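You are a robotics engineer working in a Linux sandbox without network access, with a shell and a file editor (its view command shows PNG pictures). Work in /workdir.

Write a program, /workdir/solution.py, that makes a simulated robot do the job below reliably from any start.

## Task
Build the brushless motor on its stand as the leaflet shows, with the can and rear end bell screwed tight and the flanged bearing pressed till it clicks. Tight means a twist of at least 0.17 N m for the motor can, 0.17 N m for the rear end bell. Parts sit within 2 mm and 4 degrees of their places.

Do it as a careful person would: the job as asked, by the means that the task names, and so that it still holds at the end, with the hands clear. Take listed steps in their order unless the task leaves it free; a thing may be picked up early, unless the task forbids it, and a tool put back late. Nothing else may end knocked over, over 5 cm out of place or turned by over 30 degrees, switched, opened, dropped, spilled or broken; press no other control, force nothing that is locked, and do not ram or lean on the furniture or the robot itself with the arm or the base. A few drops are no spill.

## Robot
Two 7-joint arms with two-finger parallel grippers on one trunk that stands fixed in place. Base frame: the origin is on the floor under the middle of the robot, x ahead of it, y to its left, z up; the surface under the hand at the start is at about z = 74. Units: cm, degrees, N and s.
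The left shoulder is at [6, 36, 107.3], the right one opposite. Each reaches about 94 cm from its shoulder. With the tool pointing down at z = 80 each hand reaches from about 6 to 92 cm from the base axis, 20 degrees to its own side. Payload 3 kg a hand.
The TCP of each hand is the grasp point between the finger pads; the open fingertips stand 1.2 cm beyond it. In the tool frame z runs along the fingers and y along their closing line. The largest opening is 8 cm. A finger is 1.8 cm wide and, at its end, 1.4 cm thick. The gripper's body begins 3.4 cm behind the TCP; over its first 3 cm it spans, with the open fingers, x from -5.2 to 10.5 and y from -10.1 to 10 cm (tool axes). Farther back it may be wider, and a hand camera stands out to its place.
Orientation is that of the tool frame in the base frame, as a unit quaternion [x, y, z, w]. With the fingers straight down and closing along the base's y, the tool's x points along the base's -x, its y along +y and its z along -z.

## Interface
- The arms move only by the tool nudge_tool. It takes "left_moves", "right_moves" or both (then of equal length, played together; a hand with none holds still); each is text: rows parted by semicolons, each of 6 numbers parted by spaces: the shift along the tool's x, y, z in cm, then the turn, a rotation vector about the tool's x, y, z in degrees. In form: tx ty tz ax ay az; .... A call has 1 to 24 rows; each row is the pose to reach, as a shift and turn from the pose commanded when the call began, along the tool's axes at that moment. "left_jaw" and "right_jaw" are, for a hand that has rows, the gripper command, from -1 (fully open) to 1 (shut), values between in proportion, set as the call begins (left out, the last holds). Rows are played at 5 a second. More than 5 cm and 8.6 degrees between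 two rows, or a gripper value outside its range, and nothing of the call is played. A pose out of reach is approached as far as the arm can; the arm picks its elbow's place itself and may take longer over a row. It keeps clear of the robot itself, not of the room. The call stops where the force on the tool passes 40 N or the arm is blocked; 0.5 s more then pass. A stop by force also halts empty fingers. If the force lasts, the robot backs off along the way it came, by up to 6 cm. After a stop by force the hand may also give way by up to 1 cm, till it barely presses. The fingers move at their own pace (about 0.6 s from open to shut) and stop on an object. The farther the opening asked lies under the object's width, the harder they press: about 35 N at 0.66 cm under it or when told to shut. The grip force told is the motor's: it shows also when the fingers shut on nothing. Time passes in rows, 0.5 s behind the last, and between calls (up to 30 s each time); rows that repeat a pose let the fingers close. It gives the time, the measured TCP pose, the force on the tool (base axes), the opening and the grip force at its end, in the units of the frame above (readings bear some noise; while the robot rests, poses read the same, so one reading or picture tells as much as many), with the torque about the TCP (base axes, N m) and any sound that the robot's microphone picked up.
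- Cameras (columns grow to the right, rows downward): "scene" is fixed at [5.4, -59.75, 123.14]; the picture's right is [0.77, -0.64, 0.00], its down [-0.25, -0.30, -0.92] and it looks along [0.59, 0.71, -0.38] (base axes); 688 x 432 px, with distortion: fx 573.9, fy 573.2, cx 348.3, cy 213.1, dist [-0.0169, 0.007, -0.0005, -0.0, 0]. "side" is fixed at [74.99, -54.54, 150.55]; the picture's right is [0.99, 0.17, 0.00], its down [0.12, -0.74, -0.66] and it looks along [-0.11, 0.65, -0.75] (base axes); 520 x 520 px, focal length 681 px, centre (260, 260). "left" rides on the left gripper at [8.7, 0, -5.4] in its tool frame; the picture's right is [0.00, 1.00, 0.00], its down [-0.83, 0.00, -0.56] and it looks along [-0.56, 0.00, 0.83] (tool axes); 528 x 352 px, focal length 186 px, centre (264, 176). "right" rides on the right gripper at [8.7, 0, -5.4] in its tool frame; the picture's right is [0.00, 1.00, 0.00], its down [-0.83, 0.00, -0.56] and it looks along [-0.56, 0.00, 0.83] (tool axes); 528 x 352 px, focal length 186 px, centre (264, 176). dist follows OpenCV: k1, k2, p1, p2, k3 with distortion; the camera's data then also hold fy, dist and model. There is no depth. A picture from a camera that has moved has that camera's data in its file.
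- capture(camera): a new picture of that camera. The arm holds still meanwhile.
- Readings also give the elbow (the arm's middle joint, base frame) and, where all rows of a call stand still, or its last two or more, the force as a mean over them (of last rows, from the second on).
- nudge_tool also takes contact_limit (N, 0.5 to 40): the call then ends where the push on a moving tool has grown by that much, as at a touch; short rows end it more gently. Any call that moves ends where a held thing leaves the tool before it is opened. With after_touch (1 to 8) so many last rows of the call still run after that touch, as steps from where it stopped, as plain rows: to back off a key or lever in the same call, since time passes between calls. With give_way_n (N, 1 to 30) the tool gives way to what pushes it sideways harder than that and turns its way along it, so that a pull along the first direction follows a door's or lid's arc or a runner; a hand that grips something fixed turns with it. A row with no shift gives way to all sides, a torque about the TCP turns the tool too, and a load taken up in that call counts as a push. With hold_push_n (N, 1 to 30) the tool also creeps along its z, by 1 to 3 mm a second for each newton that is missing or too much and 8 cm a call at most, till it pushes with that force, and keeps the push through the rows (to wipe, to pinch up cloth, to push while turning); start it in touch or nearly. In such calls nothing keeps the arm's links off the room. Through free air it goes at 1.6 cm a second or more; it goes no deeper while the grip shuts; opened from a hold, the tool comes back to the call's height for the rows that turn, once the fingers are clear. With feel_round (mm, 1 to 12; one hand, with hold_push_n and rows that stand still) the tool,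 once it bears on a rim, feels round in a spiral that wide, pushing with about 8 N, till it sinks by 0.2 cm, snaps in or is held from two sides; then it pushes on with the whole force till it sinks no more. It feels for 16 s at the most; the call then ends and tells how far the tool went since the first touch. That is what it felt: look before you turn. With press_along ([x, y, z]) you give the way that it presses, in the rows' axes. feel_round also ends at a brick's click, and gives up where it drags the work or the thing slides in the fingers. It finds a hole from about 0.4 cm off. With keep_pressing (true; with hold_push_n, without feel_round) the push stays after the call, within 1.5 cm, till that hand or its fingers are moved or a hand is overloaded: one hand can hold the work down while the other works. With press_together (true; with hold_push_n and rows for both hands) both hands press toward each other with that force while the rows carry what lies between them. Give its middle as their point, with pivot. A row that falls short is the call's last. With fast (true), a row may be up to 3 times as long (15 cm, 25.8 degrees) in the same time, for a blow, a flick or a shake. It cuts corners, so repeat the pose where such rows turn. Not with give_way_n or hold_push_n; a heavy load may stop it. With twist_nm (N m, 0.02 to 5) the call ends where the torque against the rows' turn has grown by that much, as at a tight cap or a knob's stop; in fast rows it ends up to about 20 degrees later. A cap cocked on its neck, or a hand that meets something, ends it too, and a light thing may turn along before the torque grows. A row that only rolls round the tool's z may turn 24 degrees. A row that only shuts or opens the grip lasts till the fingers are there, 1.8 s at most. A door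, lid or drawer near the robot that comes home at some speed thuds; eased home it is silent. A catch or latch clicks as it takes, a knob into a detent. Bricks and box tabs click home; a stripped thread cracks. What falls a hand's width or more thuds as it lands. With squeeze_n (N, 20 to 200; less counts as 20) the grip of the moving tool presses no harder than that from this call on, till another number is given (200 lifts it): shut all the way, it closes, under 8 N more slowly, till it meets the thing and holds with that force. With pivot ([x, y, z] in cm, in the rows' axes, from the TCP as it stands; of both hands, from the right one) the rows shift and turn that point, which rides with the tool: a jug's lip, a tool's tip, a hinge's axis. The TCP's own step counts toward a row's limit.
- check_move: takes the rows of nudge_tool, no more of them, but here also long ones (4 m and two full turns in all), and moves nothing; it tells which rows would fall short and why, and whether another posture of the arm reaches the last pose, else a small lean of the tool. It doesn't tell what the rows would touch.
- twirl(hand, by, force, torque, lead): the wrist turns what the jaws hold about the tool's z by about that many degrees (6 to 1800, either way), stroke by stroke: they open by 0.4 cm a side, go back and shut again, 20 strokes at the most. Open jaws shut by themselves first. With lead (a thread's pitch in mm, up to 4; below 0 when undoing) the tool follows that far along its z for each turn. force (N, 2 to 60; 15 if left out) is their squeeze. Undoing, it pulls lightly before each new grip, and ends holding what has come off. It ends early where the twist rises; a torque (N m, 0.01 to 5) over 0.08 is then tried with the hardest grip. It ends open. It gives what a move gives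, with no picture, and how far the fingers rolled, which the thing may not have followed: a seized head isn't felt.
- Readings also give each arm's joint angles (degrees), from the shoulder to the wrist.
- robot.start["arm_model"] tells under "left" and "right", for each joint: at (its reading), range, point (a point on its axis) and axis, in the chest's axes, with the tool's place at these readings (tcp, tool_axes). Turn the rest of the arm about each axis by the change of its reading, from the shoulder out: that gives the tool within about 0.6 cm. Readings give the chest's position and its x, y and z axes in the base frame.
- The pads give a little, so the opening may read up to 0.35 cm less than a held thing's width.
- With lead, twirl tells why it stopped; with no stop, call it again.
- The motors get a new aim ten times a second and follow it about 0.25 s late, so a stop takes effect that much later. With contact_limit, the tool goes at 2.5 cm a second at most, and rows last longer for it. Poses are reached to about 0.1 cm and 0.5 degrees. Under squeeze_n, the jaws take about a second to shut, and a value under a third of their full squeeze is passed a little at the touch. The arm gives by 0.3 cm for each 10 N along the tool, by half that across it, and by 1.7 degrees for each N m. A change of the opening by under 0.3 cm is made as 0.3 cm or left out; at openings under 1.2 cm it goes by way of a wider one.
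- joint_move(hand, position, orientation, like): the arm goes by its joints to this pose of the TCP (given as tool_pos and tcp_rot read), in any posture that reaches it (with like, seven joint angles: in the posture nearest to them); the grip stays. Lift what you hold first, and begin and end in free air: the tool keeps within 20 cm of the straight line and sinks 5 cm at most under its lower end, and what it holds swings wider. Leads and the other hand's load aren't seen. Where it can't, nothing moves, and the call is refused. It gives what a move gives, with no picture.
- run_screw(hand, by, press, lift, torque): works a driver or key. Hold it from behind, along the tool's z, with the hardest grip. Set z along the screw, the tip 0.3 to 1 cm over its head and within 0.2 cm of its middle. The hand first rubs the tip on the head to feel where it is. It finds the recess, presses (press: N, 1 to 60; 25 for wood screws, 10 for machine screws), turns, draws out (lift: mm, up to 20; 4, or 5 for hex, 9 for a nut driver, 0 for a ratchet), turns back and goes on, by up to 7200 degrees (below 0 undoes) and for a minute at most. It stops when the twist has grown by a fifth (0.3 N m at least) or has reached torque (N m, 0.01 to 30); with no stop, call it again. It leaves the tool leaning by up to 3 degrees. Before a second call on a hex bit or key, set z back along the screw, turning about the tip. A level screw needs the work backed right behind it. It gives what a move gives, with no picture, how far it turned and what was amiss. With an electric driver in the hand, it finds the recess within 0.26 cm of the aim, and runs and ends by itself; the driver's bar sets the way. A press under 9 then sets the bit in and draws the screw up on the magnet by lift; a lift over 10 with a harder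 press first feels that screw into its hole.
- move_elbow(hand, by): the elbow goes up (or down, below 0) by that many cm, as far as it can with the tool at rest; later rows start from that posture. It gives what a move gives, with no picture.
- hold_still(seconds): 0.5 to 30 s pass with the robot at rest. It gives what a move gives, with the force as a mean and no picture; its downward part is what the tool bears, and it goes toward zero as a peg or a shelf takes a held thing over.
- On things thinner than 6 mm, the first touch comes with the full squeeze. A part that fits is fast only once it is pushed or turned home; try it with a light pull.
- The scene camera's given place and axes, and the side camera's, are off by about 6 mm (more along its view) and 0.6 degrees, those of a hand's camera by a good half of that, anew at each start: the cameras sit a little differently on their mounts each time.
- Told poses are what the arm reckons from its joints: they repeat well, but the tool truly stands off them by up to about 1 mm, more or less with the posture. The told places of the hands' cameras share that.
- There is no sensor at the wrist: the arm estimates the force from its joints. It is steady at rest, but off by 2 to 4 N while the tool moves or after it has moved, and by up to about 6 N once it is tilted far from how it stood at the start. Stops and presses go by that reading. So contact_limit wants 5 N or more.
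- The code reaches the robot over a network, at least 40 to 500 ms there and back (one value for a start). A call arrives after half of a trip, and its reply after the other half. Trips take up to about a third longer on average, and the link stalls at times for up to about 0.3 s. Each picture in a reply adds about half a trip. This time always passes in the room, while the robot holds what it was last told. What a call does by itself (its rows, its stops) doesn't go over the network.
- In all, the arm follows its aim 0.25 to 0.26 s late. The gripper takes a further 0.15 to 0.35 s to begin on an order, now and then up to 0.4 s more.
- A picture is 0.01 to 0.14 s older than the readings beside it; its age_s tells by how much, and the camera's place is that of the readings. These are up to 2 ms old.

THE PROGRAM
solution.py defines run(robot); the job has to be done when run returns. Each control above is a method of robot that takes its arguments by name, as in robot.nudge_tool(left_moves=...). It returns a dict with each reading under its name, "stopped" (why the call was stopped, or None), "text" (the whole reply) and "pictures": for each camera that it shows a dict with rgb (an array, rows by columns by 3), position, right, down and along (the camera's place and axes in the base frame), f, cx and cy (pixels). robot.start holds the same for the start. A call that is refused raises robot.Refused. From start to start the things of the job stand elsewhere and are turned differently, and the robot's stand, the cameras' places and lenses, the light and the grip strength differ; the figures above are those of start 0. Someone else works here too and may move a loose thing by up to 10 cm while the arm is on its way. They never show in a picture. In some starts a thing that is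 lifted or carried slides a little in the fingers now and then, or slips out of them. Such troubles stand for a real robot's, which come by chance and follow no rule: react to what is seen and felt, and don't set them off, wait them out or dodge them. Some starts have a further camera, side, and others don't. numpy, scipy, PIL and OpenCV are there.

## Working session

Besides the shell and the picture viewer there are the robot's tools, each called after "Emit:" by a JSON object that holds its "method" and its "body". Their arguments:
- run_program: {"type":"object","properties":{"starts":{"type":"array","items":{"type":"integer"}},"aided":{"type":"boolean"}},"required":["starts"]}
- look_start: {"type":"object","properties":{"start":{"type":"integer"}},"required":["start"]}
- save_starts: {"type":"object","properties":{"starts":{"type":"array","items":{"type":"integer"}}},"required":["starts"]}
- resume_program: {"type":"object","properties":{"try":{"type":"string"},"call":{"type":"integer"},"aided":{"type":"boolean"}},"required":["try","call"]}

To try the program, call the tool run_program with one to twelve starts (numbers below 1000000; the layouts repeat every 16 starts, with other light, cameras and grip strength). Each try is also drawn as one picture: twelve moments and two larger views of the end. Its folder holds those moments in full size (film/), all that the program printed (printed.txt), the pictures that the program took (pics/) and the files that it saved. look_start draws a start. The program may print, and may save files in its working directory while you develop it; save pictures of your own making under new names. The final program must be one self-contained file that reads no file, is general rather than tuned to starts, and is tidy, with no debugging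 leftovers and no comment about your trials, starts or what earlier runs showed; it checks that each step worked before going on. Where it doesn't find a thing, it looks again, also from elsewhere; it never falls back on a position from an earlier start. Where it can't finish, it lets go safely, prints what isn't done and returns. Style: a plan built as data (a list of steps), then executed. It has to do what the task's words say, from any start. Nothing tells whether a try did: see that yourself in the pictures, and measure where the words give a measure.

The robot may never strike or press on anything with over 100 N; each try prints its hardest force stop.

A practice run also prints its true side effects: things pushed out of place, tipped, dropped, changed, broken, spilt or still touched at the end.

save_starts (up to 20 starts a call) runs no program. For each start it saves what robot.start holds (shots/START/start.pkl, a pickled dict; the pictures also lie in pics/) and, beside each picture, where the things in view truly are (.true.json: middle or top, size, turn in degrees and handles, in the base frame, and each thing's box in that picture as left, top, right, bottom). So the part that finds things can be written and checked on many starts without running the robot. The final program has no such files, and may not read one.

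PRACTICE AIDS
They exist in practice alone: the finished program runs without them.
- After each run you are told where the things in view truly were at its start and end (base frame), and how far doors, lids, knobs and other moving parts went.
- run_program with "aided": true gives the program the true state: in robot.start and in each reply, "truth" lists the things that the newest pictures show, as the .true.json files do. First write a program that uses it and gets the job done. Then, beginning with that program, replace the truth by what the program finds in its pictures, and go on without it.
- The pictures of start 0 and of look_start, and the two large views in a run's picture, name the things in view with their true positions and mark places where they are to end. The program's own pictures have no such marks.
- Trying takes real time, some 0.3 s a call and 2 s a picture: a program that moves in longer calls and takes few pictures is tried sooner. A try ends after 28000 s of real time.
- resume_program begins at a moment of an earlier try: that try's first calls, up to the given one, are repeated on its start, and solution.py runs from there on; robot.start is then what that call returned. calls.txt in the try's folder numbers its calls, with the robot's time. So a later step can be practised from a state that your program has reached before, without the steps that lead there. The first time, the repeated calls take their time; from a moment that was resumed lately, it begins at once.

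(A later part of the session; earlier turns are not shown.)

```bash
cd /workdir/dev; cat src/38_scene.py src/40_arm.py
```

```text
class Scene:
    """Where everything is, as far as the pictures have shown."""

    def __init__(self):
        self.table = Body("table", SHAPES["table"], frame((60, 0, TABLE_LEVEL)))
        self.board = self.leaflet = self.table_sides = None
        self.pegs, self.things, self.built = [], {}, ["stand"]
        self.lost, self.held = set(MARKS), set()
        self.mistakes = {name: [] for name in MARKS}

    @property
    def motor(self):
        """The stand and what has been built on it."""
        return [self.things[name] for name in self.built]

    def bodies(self, *but):
        fixed = [body for body in (self.table, self.board, self.leaflet) if body]
        return fixed + self.pegs + [body for name, body in self.things.items()
                                    if name not in (*self.lost, *self.held, *but)]

    def obstacles(self):
        """All bodies but those in the hands, the lost ones too where they were last seen."""
        return self.bodies() + [body for name, body in self.things.items() if name in self.lost]

    def map_out(self, views):
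        """Calibrate the cameras on the board, and find the table's sides and the leaflet."""
        for camera in dict.fromkeys(view.camera for view in views):
            colours = [view.colour_at(placed(self.board.pose, grid(range(-12, 13), range(-19, 20), [0])))
                       for view in views if view.camera is camera]
            camera.gain = np.float32(BOARD_COLOUR / np.mean(colours, 0))
        fit(views, [([self.board], BOARD_DOUBT)], [self.table], reaches=(10, 8, 6, 4, 3, 2), calibrate=True)
        evidence = Evidence(views)
        self.table_sides, self.leaflet = evidence.table_sides(), find_leaflet(evidence, self.board)

    def calibrate(self, views):
        free = [([body], [0.3, 0.3, 0.1] + [0.01 if abs(body.axis[2]) > 0.9999 else 4] * 2 + [4])
                for name, body in self.things.items() if name not in self.lost]
        fit(views, [([self.board], BOARD_DOUBT)] + free, self.bodies(), reaches=(3, 2, 1.5), calibrate=True)

    def check(self, views, *but):
        """Count as lost what the views should show plainly and do not."""
        for name, body in self.things.items():
            near = [view for view in views if np.linalg.norm(view.eye - body.centre) < 20 + 4 * body.shape.extent]
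            if near and name not in (*but, *self.lost, *self.held, *self.built[1:]):
                trial = body.copy()
                fit(near, [([trial], [0.15] * 3 + [1] * 3)], self.bodies(name), reaches=(3, 2))
                share, length = agreement(near, trial, self.bodies(name))
                if (share < 0.65 * LEAST_AGREEMENT and length > 40
                        and Evidence(near).score(pattern_of(body.shape), body.pose[None])[0] < 0):
                    self.lose(name)

    def lose(self, name):
        self.lost |= set(self.built) if name in self.built else {name}

    def seek(self, views):
        """Search the views for whatever is lost."""
        evidence = Evidence(views)
        evidence.confine(self.table_sides)
        for body in self.bodies():
            if body.shape.extent < 10:
                evidence.discount(body)
        for name in [name for name in MARKS if name in self.lost and name not in self.built[1:]]:
            if self.leaflet:
                (evidence.screen if name in VIVID else evidence.explain)(self.leaflet)
            shape = self.motor_shape() if name == "stand" and self.built[1:] else SHAPES[name]
            body = find(evidence, name, shape, self.bodies(), self.hints(name), self.mistakes[name])
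            if body:
                evidence.explain(*self.enter(body))

    def motor_shape(self):
        """The stand with what has been built on it, as one thing."""
        heights = [body.centre[2] - self.things["stand"].centre[2] for body in self.motor]
        return Shape(*(replace(solid, low=solid.low + height, high=solid.high + height)
                       for body, height in zip(self.motor, heights) for solid in body.shape.solids))

    def hints(self, name):
        """Where a thing was last seen, and where a part may have come down if it fell over the motor."""
        hints = [self.things[name].pose] if name in self.things else []
        if PARTS[name].onto in set(self.built) - self.lost:
            hints += [shifted(self.seat(name, frame()), height * UP) for height in np.linspace(0, PARTS[name].entry, 3)]
        return hints

    def enter(self, body):
        """Note where a thing was found; gives it, with what it bears or stands on."""
        group = self.motor if body.name == "stand" and "stand" in self.things else [self.things.setdefault(body.name, body)]
        if body.name == "stand" and body.pose[:3, 0] @ group[0].pose[:3, 0] < 0:
            body.pose = body.pose @ frame(rotation=spun(180))
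        carry(group, body.pose)
        self.lost -= {member.name for member in group}
        holds, height, radius = PEGS.get(body.name, (None,) * 3)
        if height and body.axis[2] > 0.99 and abs(body.foot - BOARD_LEVEL - holds) < 0.2:
            peg = Shape(ring("dark", 0, height, radius), ring("dark", height, height + 0.7 * bool(holds), 0.45 * radius))
            self.pegs.append(Body("peg", peg, frame((*body.centre[:2], BOARD_LEVEL))))
            return group + self.pegs[-1:]
        return group

    def sight(self, views, name):
        """Refine a loose thing's pose from close by; whether the newest view has it there."""
        body, others, found = self.things[name], self.bodies(name), []
        for guise in guises(name, body.pose):
            trial = Body(name, body.shape, guise)
            refine(views, trial, others, doubt=0.2, reaches=(6, 4, 2, 1.5))
            share, length = agreement(views[-1:], trial, others)
            if share > LEAST_AGREEMENT * (1 if len(views) == 1 else 0.7) and length > 15:
                handicap = 0.07 * (guise is not body.pose) + 0.12 * (trial.axis[2] < body.axis[2] - 1)
                share, length = agreement(views, trial, others)
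                found.append(((share - handicap - 0.4) * (length if name in FLAT else 1), trial.pose))
        if found:
            body.pose = best_of(found, -np.inf)
        return bool(found) and not Evidence(views).lacks_seal(body)

    def sight_motor(self, views):
        """The same for the stand with all that is on it.  The stand's own glossy sides are
        too vague for this, so it goes by the parts, or at first by the stand's bore."""
        stand, *parts = motor = self.motor
        level = min(np.array([TABLE_LEVEL, BOARD_LEVEL]) - stand.shape.bottom - stand.centre[2], key=abs) * UP
        marks = [mark.copy() for mark in parts] or [Body("bore", SHAPES["bore"], stand.pose)]
        first, others = marks[0].pose, self.bodies(*self.built[1:])
        carry(marks, shifted(first, level))
        fit(views, [(marks, [0.3, 0.3, 0.05, 0.01, 0.01, 0.01])], others, reaches=(6, 4, 2, 1.5))
        shares, lengths = np.transpose([agreement(views[-1:], mark, others + marks) for mark in marks])
        there = shares @ lengths >= (0.35 if parts else 0.22) * lengths.sum() or lengths.sum() < 12
        if there:
            carry(motor, shifted(stand.pose, marks[0].centre - first[:3, 3]))
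        return there

    def seat(self, name, near):
        """The upright pose of a part in its seat that is turned most like another pose."""
        stand, part = self.things["stand"], PARTS[name]
        rotation = uprighted(near)[:3, :3]
        if name in KEYED:
            rotation = spun(wrapped(heading(stand.pose[:3, 0]) - heading(rotation[:, 0]), 180)) @ rotation
        return frame((*self.things[part.onto].centre[:2], stand.centre[2] + part.seat), rotation)

    def near_seat(self, name, shift=0.9, tilt=30, spin=10):
        body = self.things[name]
        if name in REVERSIBLE and body.axis[2] < 0:
            body.pose = body.pose @ frame(rotation=turn(180 * X))
        miss = twist_between(self.seat(name, body.pose), body.pose)
        return np.linalg.norm(miss[:3]) < shift and np.linalg.norm(miss[3:5]) < tilt and abs(miss[5]) < spin

    def sight_seated(self, views, name):
        """Whether a part that has just been let go sits in its place; if so, it counts as built in."""
        body, found = self.things[name], []
        miss = inverse(self.seat(name, body.pose)) @ body.pose
        self.lost.discard(name)
        if not self.sight_motor(views):
            self.lose("stand")
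        seat = self.seat(name, body.pose)
        shift, tilt = (0.15, 4) if name == "large bearing" else (0.1, 2)
        for start, handicap in ((seat, 0), (seat @ miss, 0.1)):
            body.pose = start
            fit(views, [([body], [shift] * 3 + [tilt, tilt, 2])], self.bodies(), reaches=(4, 3, 2, 1.5))
            found.append((agreement(views, body, self.bodies())[0] - handicap, body.pose))
        share, body.pose = ranked(found)[0]
        if share < LEAST_AGREEMENT or Evidence(views).lacks_seal(body):
            self.lose(name)
        elif self.near_seat(name, 0.25 if name in THIN else 0.33, tilt + 2.2, 6):
            body.pose = seat
            self.built.append(name)
        return name in self.built

    def sink(self, name, by=FAR):
        """Note that a part has gone deeper, at the most till it is home."""
        body, part = self.things[name], PARTS[name]
        left = body.centre[2] - (self.things["stand"].centre[2] + part.seat - part.run)
        body.pose = shifted(body.pose, -min(by, left) * UP)


# ---------------------------------------------------------------- the arms

DOWN = np.diag([-1.0, 1.0, -1.0])


class Trouble(Exception):
    """Something did not go as planned; the step is worth another attempt."""


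def tool_pose(position, yaw=0, lean=(0, 0, 0)):
    return frame(position, turn(lean) @ spun(yaw) @ DOWN)


def attitude(poses):
    """The lean (a rotation vector) and the yaw of tool poses."""
    lean = swing(-UP, poses[..., :3, 2])
    return lean, heading(-(turn(-lean) @ poses[..., :3, :3])[..., 0])


def drawn_back(tools, distance):
    return tools @ frame((0, 0, -distance))


class Joints:
    """An arm's joints, to tell beforehand how easily it reaches a pose."""
    moving, girth = [0, 1, 3, 4, 5, 6], 8.5
    limits = np.array([(-150, 150), (-90, 92), (-90, 90), (46, 166), (-125, 125), (12, 168), (-197, 107)])
    easy = np.array([(-120, 120), (-70, 70), (-90, 90), (75, 150), (-80, 80), (35, 140), (-170, 80)])

    def __init__(self, start, name):
        model = start["arm_model"][name]
        chest = frame(start["chest position"], np.transpose(start["chest axes"]))
        self.at = np.array(model["at"])
        self.axes, self.points = unit(np.array(model["axis"])) @ chest[:3, :3].T, placed(chest, np.array(model["point"]))
        self.home = chest @ frame(model["tcp"], np.transpose(model["tool_axes"]))
        self.shoulder = self.points[1]
        self.other_arm = Body("resting arm", SHAPES["resting arm"], frame((18, -41 * np.sign(self.shoulder[1]), 100)))
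        self.roll_sense, self.middle_roll = np.sign(self.axes[6, 2]), np.mean(model["range"][6])
        self.middle_yaw = (attitude(self.home)[1] - self.bearing(self.home)
                           + self.roll_sense * (self.middle_roll - self.at[6]))

    def bearing(self, tools):
        return heading(tools[..., :3, 3] - self.shoulder)

    def spare_yaw(self, tools):
        """How far the tools are yawed from the middle of the wrist's range."""
        return wrapped(attitude(tools)[1] - self.bearing(tools) - self.middle_yaw)

    def yaw(self, tools):
        """Their yaws, counted so that the wrist can turn evenly from one to another."""
        return self.bearing(tools) + self.middle_yaw + self.spare_yaw(tools)

    def forward(self, angles):
        pose, axes, points = frame(np.zeros((len(angles), 3))), [], []
        for axis, point, change in zip(self.axes, self.points, (angles - self.at).T):
            axes.append(pose[:, :3, :3] @ axis)
            points.append(placed(pose, point[None])[:, 0])
            rotation = turn(np.outer(change, axis))
            pose = pose @ frame(point - rotation @ point, rotation)
        return pose @ self.home, np.stack(axes, 1), np.stack(points, 1)

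    def strain(self, tools, obstacles):
        """0 for a tool pose that is easy to reach, more near a joint's end, and infinite
        beyond it or where the wrist or the forearm would come up against something."""
        angles = np.tile([0.0, 25, 0, 100, 0, 55, 0], (len(tools), 1))
        angles[:, 0] = np.sign(self.axes[0, 2]) * self.bearing(tools)
        angles[:, 6] = self.middle_roll + self.roll_sense * self.spare_yaw(tools)
        for _ in range(16):
            pose, axes, points = self.forward(angles)
            miss = np.c_[tools[:, :3, 3] - pose[:, :3, 3], turn_of(tools[:, :3, :3] @ np.swapaxes(pose[:, :3, :3], 1, 2))]
            slopes = np.concatenate([np.radians(np.cross(axes, pose[:, None, :3, 3] - points)), axes], 2)[:, self.moving]
            step = np.linalg.solve(slopes @ np.swapaxes(slopes, 1, 2) + 0.002 * np.eye(6), slopes @ miss[..., None])[..., 0]
            angles[:, self.moving] += step / np.maximum(np.abs(step).max(1, keepdims=True) / 20, 1)
        over = ((angles - np.clip(angles, *self.easy.T))[..., None] / (self.limits - self.easy + 1e-9)).max(2)
        links = np.concatenate([points[:, 5] + along * (points[:, 3] - points[:, 5]) + aside * axes[:, 5]
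                                for along in (0, 0.2, 0.4, 0.6) for aside in (-9, 0, 9)] + [drawn_back(tools, 16)[:, :3, 3]])
        room = np.min([body.gap(links) for body in (*obstacles, self.other_arm)], 0).reshape(-1, len(tools)).min(0)
        return np.where((np.abs(miss).max(1) < 0.3) & (over.max(1) < 1) & (room > self.girth), (over ** 2).sum(1), np.inf)


class Arm:
    """One arm with its gripper and its camera."""

    def __init__(self, robot, name):
        self.robot, self.name = robot, name
        self.side = 1 if name == "left" else -1
        self.joints, self.camera = Joints(robot.start, name), Camera()
        self.rest, self.haven = tool_pose((40, 40 * self.side, 104)), (52, 18 * self.side)
        self.offsets, self.aim, self.mishaps = [], self.rest, []
        self.load = self.hold = self.errand = None
        self.heard, self.leaning = "", False
        self._read(robot.start)

    def _read(self, reply):
        def value(key):
            return np.array(reply[f"{self.name}_{key}"], float)
        self.reading = frame(value("tool_pos"), Rotation.from_quat(value("tcp_rot")).as_matrix())
        self.force, self.moment, self.width = value("ft_force"), value("moment"), float(value("gripper_width"))
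        self.angles = value("joint angles")
        self.heard += "".join(line for line in reply["text"].splitlines() if "heard" in line or "left the tool" in line)
        if self.load:
            self.load.pose = self.pose @ self.hold

    @property
    def pose(self):
        """The tool's pose, reckoned like the places of its camera."""
        return shifted(self.reading, np.median(self.offsets[-7:], 0) if self.offsets else 0)

    @property
    def at_work(self):
        return np.linalg.norm(self.pose[:3, 3] - self.rest[:3, 3]) > 3

    @property
    def holding(self):
        return self.width > 0.5 * self.errand.width and "left the tool" not in self.heard

    @property
    def clicked(self):
        return "snap" in self.heard or "click" in self.heard

    def meeting_pose(self, roll):
        """The tool's pose in front of the robot, where it points at the other hand."""
        return tool_pose((52, 0, 101), (roll - 20) * self.side, -90 * self.side * X)

    def misgivings(self, tools):
        """How much has gone wrong before near each of these tool poses."""
        mishaps = np.reshape(self.mishaps, (-1, 1, 4, 4))
        apart = np.linalg.norm(tools[:, :3, 3] - mishaps[..., :3, 3], axis=2) / 10
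        askew = np.linalg.norm(tools[:, :3, :3] - mishaps[..., :3, :3], axis=(2, 3))
        return np.exp(-apart ** 2 - askew ** 2).sum(0)

    def look(self):
        view = View(self.robot.capture(camera=self.name)["pictures"][self.name], self.camera, self.width, self.load)
        self.offsets.append(view.tool[:3, 3] - self.reading[:3, 3])
        return view

    def play(self, poses, jaw=None, **options):
        """Run through poses; gives why the arm stopped, or None."""
        self.aim = poses[-1]
        if jaw is not None:
            options[f"{self.name}_jaw"] = jaw
        for rows in np.array_split(poses, -(-len(poses) // 24)):
            text = "; ".join(" ".join(f"{value:.3f}" for value in twist_between(self.pose, row)) for row in rows)
            reply = self.robot.nudge_tool(**{f"{self.name}_moves": text}, **options)
            self._read(reply)
            if self.load and not self.holding:
                raise Trouble(f"the {self.load.name} slipped out of the fingers")
            if "leant on" in reply["text"] and not self.leaning:
                self.leaning, self.errand = True, self.errand and self.errand.undone()
                raise Trouble(f"the {self.name} arm leant on something")
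            self.leaning = "leant on" in reply["text"]
            if reply["stopped"] or "out of reach" in reply["text"]:
                return reply["stopped"] or "out of reach"
        return None

    def line(self, start, end, pace=3.0):
        """Poses from one pose to another, short enough to be rows."""
        ends = np.array([start, end])
        ends = np.c_[ends[:, :3, 3], attitude(ends)[0], self.joints.yaw(ends)]
        change = ends[1] - ends[0]
        count = 1 + int(max(np.linalg.norm(change[:3]) / pace, (np.linalg.norm(change[3:6]) + abs(change[6])) / 7.5))
        steps = np.linspace(*ends, count + 1)[1:]
        return tool_pose(steps[:, :3], steps[:, 6], steps[:, 3:6])

    def follow(self, poses, opening=None):
        """Go through free air."""
        goal = poses[-1]
        for _ in range(2):
            if self.play(np.r_[poses, [goal]], None if opening is None else 1 - 2 * opening / WIDEST):
                break
            if (np.abs(twist_between(self.pose, goal)) < (0.6, 0.6, 0.6, 4, 4, 4)).all():
                return
            poses = self.line(self.pose, goal)
        raise Trouble(f"the {self.name} arm did not get where it was going")

    def move(self, goal, pace=3.0):
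        self.follow(self.line(self.pose, goal, pace))

    def unwind(self):
        """At rest: undo the swivel that the upper arm has gathered on its ways."""
        if abs(self.angles[2]) > 15:
            self._read(self.robot.joint_move(
                hand=self.name, position=list(self.rest[:3, 3]), like=list(self.angles * (0, 1, 0, 1, 0, 1, 0)),
                orientation=list(Rotation.from_matrix(self.rest[:3, :3]).as_quat())))

    def settle(self, goal):
        """Come exactly to a pose close by."""
        for _ in range(3):
            miss = twist_between(self.pose, self.steady(goal))
            if np.linalg.norm(miss[:3]) < 0.06 and np.linalg.norm(miss[3:]) < 0.1:
                break
            self.move(self.steady(goal), 1)

    def steady(self, goal):
        """A goal without a turn too slight for the wrist to follow; the load's foot still gets to its place."""
        if np.linalg.norm(twist_between(self.pose, goal)[3:]) > 1:
            return goal
        foot = placed(self.hold, self.load.shape.bottom * UP[None]) if self.load else np.zeros((1, 3))
        return shifted(self.pose, (placed(goal, foot) - placed(self.pose, foot))[0])

    def feel(self, goal, limit=6, pace=0.25):
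        """Go slowly toward a pose; whether something was touched on the way."""
        return bool(self.play(self.line(self.pose, self.steady(goal), pace), contact_limit=limit))

    def feel_round(self, width):
        self.play(np.array([self.pose] * 3), hold_push_n=7, feel_round=width, press_along=list(-self.pose[2, :3]))

    def twist(self, angle, sink, torque):
        """Turn what is held clockwise; whether it has come up to the torque on the way."""
        share = np.linspace(0, 1, round(angle / 8) + 1)[1:]
        if not self.play(self.pose @ frame(np.outer(sink * share, UP), spun(angle * share)), twist_nm=0.7 * torque):
            return False
        for _ in range(12):
            if self.moment[2] > torque:
                return True
            self.play(self.pose @ frame(rotation=spun([2.5])))
        return False

    def take(self, body, errand):
        """Note that the fingers hold a body, which they have drawn to the middle between them."""
        hold = inverse(self.pose) @ body.pose
        hold[1, 3] = 0
        self.load, self.hold, self.errand, self.heard = body, hold, errand, ""

    def shut(self, squeeze):
        self.play(self.pose[None], 1, squeeze_n=squeeze)

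    def open(self, opening):
        self.load = None
        self.play(self.pose[None], 1 - 2 * opening / WIDEST)
```

```bash
cd /workdir/dev; cat src/50_plan.py
```

```text
# ---------------------------------------------------------------- choosing moves

HOVER, CEILING = 6.0, 97
STROKE = 192


@dataclass
class Move:
    """A way to take a thing to a goal.  The grasp is the tool's pose in the thing's frame,
    once that has been given a turn that leaves the thing looking the same."""
    cost: float
    arm: Arm = None
    symmetry: np.ndarray = None
    grasp: np.ndarray = None
    width: float = 0
    goal: np.ndarray = None
    to_seat: bool = False
    origin: np.ndarray = None
    troubled: bool = False

    def __bool__(self):
        return self.arm is not None

    @property
    def opening(self):
        return opening_for(self.width)

    def undone(self):
        """The move that takes the thing back to where it was picked up."""
        return replace(self, goal=self.origin, to_seat=False)


NO_MOVE = Move(np.inf)


def clearance(tools, opening, obstacles, load=None):
    """How far the hand, and the points of its load, stay from the obstacles at each tool pose.
    The table and the board count as farther, since the fingertips have to go near them,
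    and the leaflet as nearer, since its place is less sure."""
    hand, least = hand_shape(round(opening, 1)), np.full(len(tools), 2.0)
    if not len(tools):
        return least
    to_tool = inverse(tools)

    def gaps(shape, points):
        return shape.gap(points.reshape(-1, 3)).reshape(len(points), -1).min(1)

    for body in obstacles:
        to_body = inverse(body.pose) @ tools
        if body.shape.extent > 10:
            least = np.minimum(least, gaps(body.shape, placed(to_body, hand.hull)) + (-0.3 if body.name == "leaflet" else 0.2))
        else:
            near = np.flatnonzero(gaps(hand, placed(to_tool, body.centre[None])) < body.shape.extent + least)
            if len(near):
                least[near] = np.minimum(least[near], gaps(hand, placed(to_tool[near] @ body.pose, body.shape.hull)))
        if load is not None:
            least = np.minimum(least, gaps(body.shape, placed(to_body, load)))
    return least


def rate(arm, tools, opening, obstacles):
    """The cost of coming to each tool pose along the fingers: higher where
    something went wrong before, and infinite where it cannot be done."""
    lean = angle_between(tools[:, :3, 2], -UP)
    cost = np.where(lean < 63, 0.5 * (lean / 45) ** 2 + 1.5 * arm.misgivings(tools), np.inf)
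    for back in (0, HOVER):
        open_to = np.flatnonzero(cost < np.inf)
        if len(open_to):
            cost[open_to] += 0.5 * arm.joints.strain(drawn_back(tools[open_to], back), obstacles)
    for back in (0, 0.4 * HOVER, HOVER):
        open_to = np.flatnonzero(cost < np.inf)
        room = clearance(drawn_back(tools[open_to], back), opening, obstacles)
        cost[open_to] += np.where(room > 0.25, 0.4 * np.maximum(1.5 - room, 0) ** 2, np.inf)
    return cost


def route(arm, goal, opening, obstacles):
    """A clear way to a pose.  The best is one that goes up, across and down; failing that,
    the shortest one through places over its two ends and over the arm's haven."""
    start, load = arm.pose, placed(arm.hold, arm.load.shape.hull) if arm.load else None
    wanted = min(1.2, clearance(np.array([start, goal]), opening, obstacles, load).min() - 0.15)

    def is_clear(first, second):
        """A leg may begin where the arm is cramped, but not lead there."""
        poses = np.r_[[first], arm.line(first, second, 1.0)]
        if clearance(poses, opening, obstacles, load).min() < wanted:
            return False
        easy = arm.joints.strain(poses[::-2], obstacles) < np.inf
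        return easy[0] and (easy[1:] <= easy[:-1]).all()

    def through(stops):
        return np.concatenate([arm.line(*leg) for leg in itertools.pairwise(stops) if not np.allclose(*leg)] + [goal[None]])

    def at_height(pose, height):
        return shifted(pose, max(height - pose[2, 3], 0) * UP)

    for height in np.arange(min(max(start[2, 3], goal[2, 3]), CEILING), CEILING + 1, 3):
        stops = [start, at_height(start, height), at_height(goal, height), goal]
        if all(is_clear(*leg) for leg in itertools.pairwise(stops)):
            return through(stops)

    havens = [frame((*arm.haven, 0), pose[:3, :3]) for pose in (start, goal, tool_pose(UP))]
    uprights = [tool_pose(pose[:3, 3], attitude(pose)[1]) for pose in (start, goal)]
    stops = np.array([start, goal] + [at_height(pose, height) for pose in (start, goal, *havens, *uprights)
                                      for height in np.linspace(CEILING - 12, CEILING, 4) if height > pose[2, 3] + 1])
    lengths = np.array([[len(arm.line(first, second)) + 2.0 for second in stops] for first in stops])
    barred = (clearance(stops, opening, obstacles, load) < wanted) | (arm.joints.strain(stops, obstacles) == np.inf)
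    lengths[2:][barred[2:]] = np.inf
    passable = functools.cache(lambda first, second: is_clear(stops[first], stops[second]))
    while True:
        distances, sources = dijkstra(lengths, indices=0, return_predecessors=True)
        if distances[1] == np.inf:
            arm.aim = goal
            raise Trouble(f"the {arm.name} arm has no clear way")
        path = [1]
        while path[0]:
            path.insert(0, sources[path[0]])
        blocked = [leg for leg in itertools.pairwise(path) if not passable(*leg)]
        if not blocked:
            return through(stops[path])
        lengths[tuple(np.transpose(blocked))] = np.inf


def end_grasps(name, pitches, upside_down=False):
    """Ways to take a part by its upper end, with the fingertips at one level: (cost, grasp)."""
    tips = frame((PARTS[name].grip - FINGERTIP) * UP)
    if upside_down:
        tips = frame(min(SHAPES[name].top - 0.15, 0.4) * UP, turn(180 * X))
    return [(abs(pitch) / 30 + 4 * back, tips @ frame(back * UP, turn(pitch * Y) @ DOWN)
             @ frame((0.55 * np.sign(pitch), 0, -FINGERTIP - 0.3 * np.tan(np.radians(abs(pitch))))))
            for pitch in {*pitches, *np.negative(pitches)} for back in (0, 0.12, 0.24)]


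def side_grasps(name, pitches, heights=None):
    """Ways to take a long part by its waist, or at other heights along its axis."""
    waist = PARTS[name].waist
    return [(back + 0.1 * abs(height - waist), drawn_back(frame(height * UP, turn(pitch * Y) @ DOWN), back))
            for pitch in {*pitches, *np.negative(pitches)} for back in (0, 0.55, 0.8) for height in heights or [waist]]


def length_grasps(name):
    """Ways to take a lying tube from end to end, by the upper part of its wall."""
    return [(0, frame(0.82 * SHAPES[name].radius * X, turn(90 * Y) @ DOWN @ spun(roll))) for roll in (-90, 90)]


def symmetries(body):
    """Turns about a thing's axis from which it can be held; among them those that keep the fingers level."""
    angles = np.arange(0, 360, 180) if body.name == "stand" else heading(body.pose[2, :3]) + np.arange(0, 360, 6)
    ends = [0, 180] if body.name in REVERSIBLE else [0]
    return np.concatenate([frame(rotation=spun(angles) @ turn(end * X)) for end in ends])


def best_move(arms, scene, name, ways, goals, goal_costs, width=None):
    """The cheapest move that picks a thing up in one of these ways and brings it to one of
    the goals.  Unless it is keyed, it may arrive turned any way about its axis."""
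    body, width, keyed = scene.things[name], width or PARTS[name].width, name in KEYED
    turns, picks = symmetries(body), []
    tools = np.concatenate([body.pose @ turns @ grasp for _, grasp in ways])
    askew = np.degrees(np.arcsin(np.abs(tools[:, 2, 1]).clip(0, 1)))
    for arm in arms:
        costs = rate(arm, tools, opening_for(width), scene.bodies()) + (askew / 30) ** 2 + 0.3 * (not arm.at_work)
        picks += [(cost + ways[number // len(turns)][0], arm, number) for number, cost in enumerate(costs)]
    best, rated = NO_MOVE, {}
    for cost, arm, number in sorted(picks, key=lambda pick: pick[0]):
        if cost + goal_costs.min() >= best.cost:
            break
        way, spin = divmod(number, len(turns))
        symmetry, grasp = (frame(), turns[spin] @ ways[way][1]) if keyed else (turns[spin], ways[way][1])
        key, places = (arm, number if keyed else way), goals @ grasp
        if key not in rated:
            rated[key] = goal_costs + rate(arm, places, opening_for(width), scene.bodies(name))
        totals = cost + rated[key] + 0.002 * np.abs(arm.joints.yaw(places) - arm.joints.yaw(tools[number]))
        if totals.min() < best.cost:
            best = Move(totals.min(), arm, symmetry, grasp, width, goals[totals.argmin()])
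    return best


def over_middle(arm, position):
    """The tool pose at a place with the wrist in the middle of its range."""
    return tool_pose(position, arm.joints.bearing(frame(position)) + arm.joints.middle_yaw)


def stroke_start(arm, position):
    """The tool pose from which the wrist has a whole stroke ahead."""
    return over_middle(arm, position) @ frame(rotation=spun(-STROKE / 2))


def screwing_cost(arm, scene, stand):
    """The cost for an arm of working over a stand at this place."""
    starts = [stroke_start(arm, stand + height * UP) for height in (PARTS["can"].seat + PARTS["can"].grip, 11)]
    tools = np.concatenate([start @ frame(rotation=spun(np.linspace(0, STROKE, 9))) for start in starts])
    return rate(arm, tools, PARTS["can"].opening, [body for body in scene.bodies() if body.shape.extent > 10]).max()


def workers(arms, scene):
    """The arms that can work over the motor, the better one first."""
    costs = {arm: screwing_cost(arm, scene, scene.things["stand"].centre) - 0.3 * arm.at_work for arm in arms}
    return sorted((arm for arm in arms if costs[arm] < np.inf), key=costs.get)


def seat_move(arms, scene, name):
    """How to bring a part straight from where it is to just over its place in the motor."""
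    stand = scene.things["stand"]
    yaws = heading(stand.pose[:3, 0]) + np.arange(0, 360, 180 if name in KEYED else 10)
    goals = frame(stand.centre + (PARTS[name].seat + 0.5) * UP, spun(yaws))
    for pitches in ((0,), (15, 30)):
        ways = end_grasps(name, pitches) + (side_grasps(name, (45, 60)) if name == "rotor" else [])
        move = best_move(arms, scene, name, ways, goals, np.zeros(len(goals)))
        if move:
            break
    return replace(move, to_seat=True)


def free_spots(scene, name, count=12):
    """Places on the board with room for a thing and a hand, and how crowded or far off each is."""
    spots = placed(scene.board.pose, grid(np.linspace(-10, 10, 6), np.linspace(-17, 17, 9), [0]))
    radius = SHAPES[name].radius
    room = np.min([body.gap(spots + 0.5 * UP) for body in scene.bodies(name) if body not in (scene.table, scene.board)], 0)
    costs = (0.08 * np.maximum(radius + 6 - room, 0) ** 2 + 0.01 * np.linalg.norm(spots - scene.things[name].centre, axis=1)
             + 0.01 * np.maximum(16 - np.linalg.norm(spots - scene.things["stand"].centre, axis=1), 0) ** 2)
    best = [number for number in np.argsort(costs) if room[number] > SHAPES[name].extent + 0.5][:count]
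    return spots[best], costs[best]


def spot_goals(scene, name, rotation, height, takers, grasps):
    """Poses for a part on the free places, by place and yaw, and the cost of taking it from each."""
    spots, costs = free_spots(scene, name)
    goals = frame(spots[:, None] + height * UP, spun(np.arange(0, 360, 20)) @ rotation)
    ahead = [rate(arm, goals.reshape(-1, 4, 4) @ grasp, PARTS[name].opening, scene.bodies(name))
             for arm in takers for grasp in grasps]
    if not np.isfinite(ahead).any():
        raise Trouble(f"there is no good place for the {name}")
    return goals, costs[:, None] + np.min(ahead, 0).reshape(goals.shape[:2])


def standing_goals(arms, scene, name):
    """Upright poses on places from which a part can be put in, and their costs."""
    grasps = [grasp for _, grasp in end_grasps(name, (0,))[::2]]
    goals, costs = spot_goals(scene, name, np.eye(3), -SHAPES[name].bottom, workers(arms, scene), grasps)
    return goals.reshape(-1, 4, 4), np.repeat(costs.min(1), costs.shape[1]) - 1


def spot_move(arms, scene, name):
    """How to stand a part upright on a better place; failing that, how to lay it
    where it can be taken aslant and stood up next.  The rotor cannot stand by itself."""
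    shape, part, moves = SHAPES[name], PARTS[name], [NO_MOVE]
    if name != "rotor":
        ways = end_grasps(name, (0, 15, 30, 45)) + (side_grasps(name, (45, 60)) if name in LONG else [])
        moves.append(best_move(arms, scene, name, ways, *standing_goals(arms, scene, name)))
    if moves[-1].cost > 3 and name in LONG:
        pitch, back = (60, 0.55) if name == "rotor" else (45, 0)
        slants = [drawn_back(frame(part.waist * UP, turn(pitch * Y) @ DOWN @ spun(roll)), back) for roll in (0, 180)]
        goals, costs = spot_goals(scene, name, turn(-90 * Y), shape.radius, arms, slants)
        goals, costs = np.r_[goals, goals @ frame(rotation=spun(180))].reshape(-1, 4, 4), np.tile(costs.ravel(), 2)
        for width, heights in LONG[name].items():
            moves.append(best_move(arms, scene, name, side_grasps(name, range(45, 136, 15), heights), goals, costs, width))
        if 2 * shape.top < WIDEST:
            moves.append(best_move(arms, scene, name, length_grasps(name), goals, costs + 0.5, 2 * shape.top))
    return min(moves, key=lambda move: move.cost)


def lift_move(arms, scene, name):
    """How to lift a flat part that lies upside down."""
    goals = scene.things[name].pose @ frame(rotation=spun(np.arange(0, 360, 180 if name in KEYED else 10)))
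    ways = end_grasps(name, (0, 15, 30, 45), upside_down=True)
    return best_move(arms, scene, name, ways, goals, np.zeros(len(goals)), 2 * SHAPES[name].radius)


def topple_move(arms, scene, name):
    """How to put a flat part that stands on its rim down aslant, so that it comes to lie."""
    radius, (goals, costs) = SHAPES[name].radius, standing_goals(arms, scene, name)
    best, tilts = np.argsort(costs, kind="stable")[:72:2], [tilt * axis for tilt in (-40, -20, 20, 40) for axis in (X, Y)]
    goals = np.concatenate([shifted(goals[best] @ frame(rotation=turn(tilt)), (0.3 + radius * np.radians(abs(tilt.sum()))) * UP)
                            for tilt in tilts])
    return best_move(arms, scene, name, side_grasps(name, (60, 75, 90)), goals, np.tile(costs[best], len(tilts)), 2 * radius)


def landing_move(arm, arms, scene, name, grasp):
    """Where an arm is to set down a part that it is handed."""
    goals, costs = standing_goals(arms, scene, name)
    costs = costs + rate(arm, drawn_back(goals @ grasp, 0.6), PARTS[name].opening, scene.bodies(name))
    if costs.min() == np.inf:
        raise Trouble(f"the {arm.name} arm has no place for the {name}")
    goal = goals[costs.argmin()]
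    return Move(0, arm, frame(), grasp, 2 * SHAPES[name].radius, goal, origin=goal)


def stand_move(arms, scene):
    """How to shift the stand by as little as lets an arm work over it."""
    stand = scene.things["stand"]
    shifts = np.concatenate([distance * spun(np.arange(0, 360, 30))[:, :, 0] for distance in (3, 4.4, 8)])
    goals = shifted(stand.pose, shifts)
    others = [body for body in scene.bodies("stand") if body not in (scene.table, scene.board)]
    costs = np.array([min(screwing_cost(arm, scene, goal[:3, 3]) for arm in arms)
                      if min(body.gap(placed(goal, stand.shape.hull)).min() for body in others) > 0.7
                      and scene.board.gap(goal[None, :3, 3] * (1, 1, 0) + (BOARD_LEVEL - 1.5) * UP)[0] < -1.4
                      else np.inf for goal in goals])
    costs += 3 * (np.linalg.norm(shifts, axis=1) > 5)
    return best_move(arms, scene, "stand", end_grasps("stand", (0, 15, 30)), goals, costs)
```

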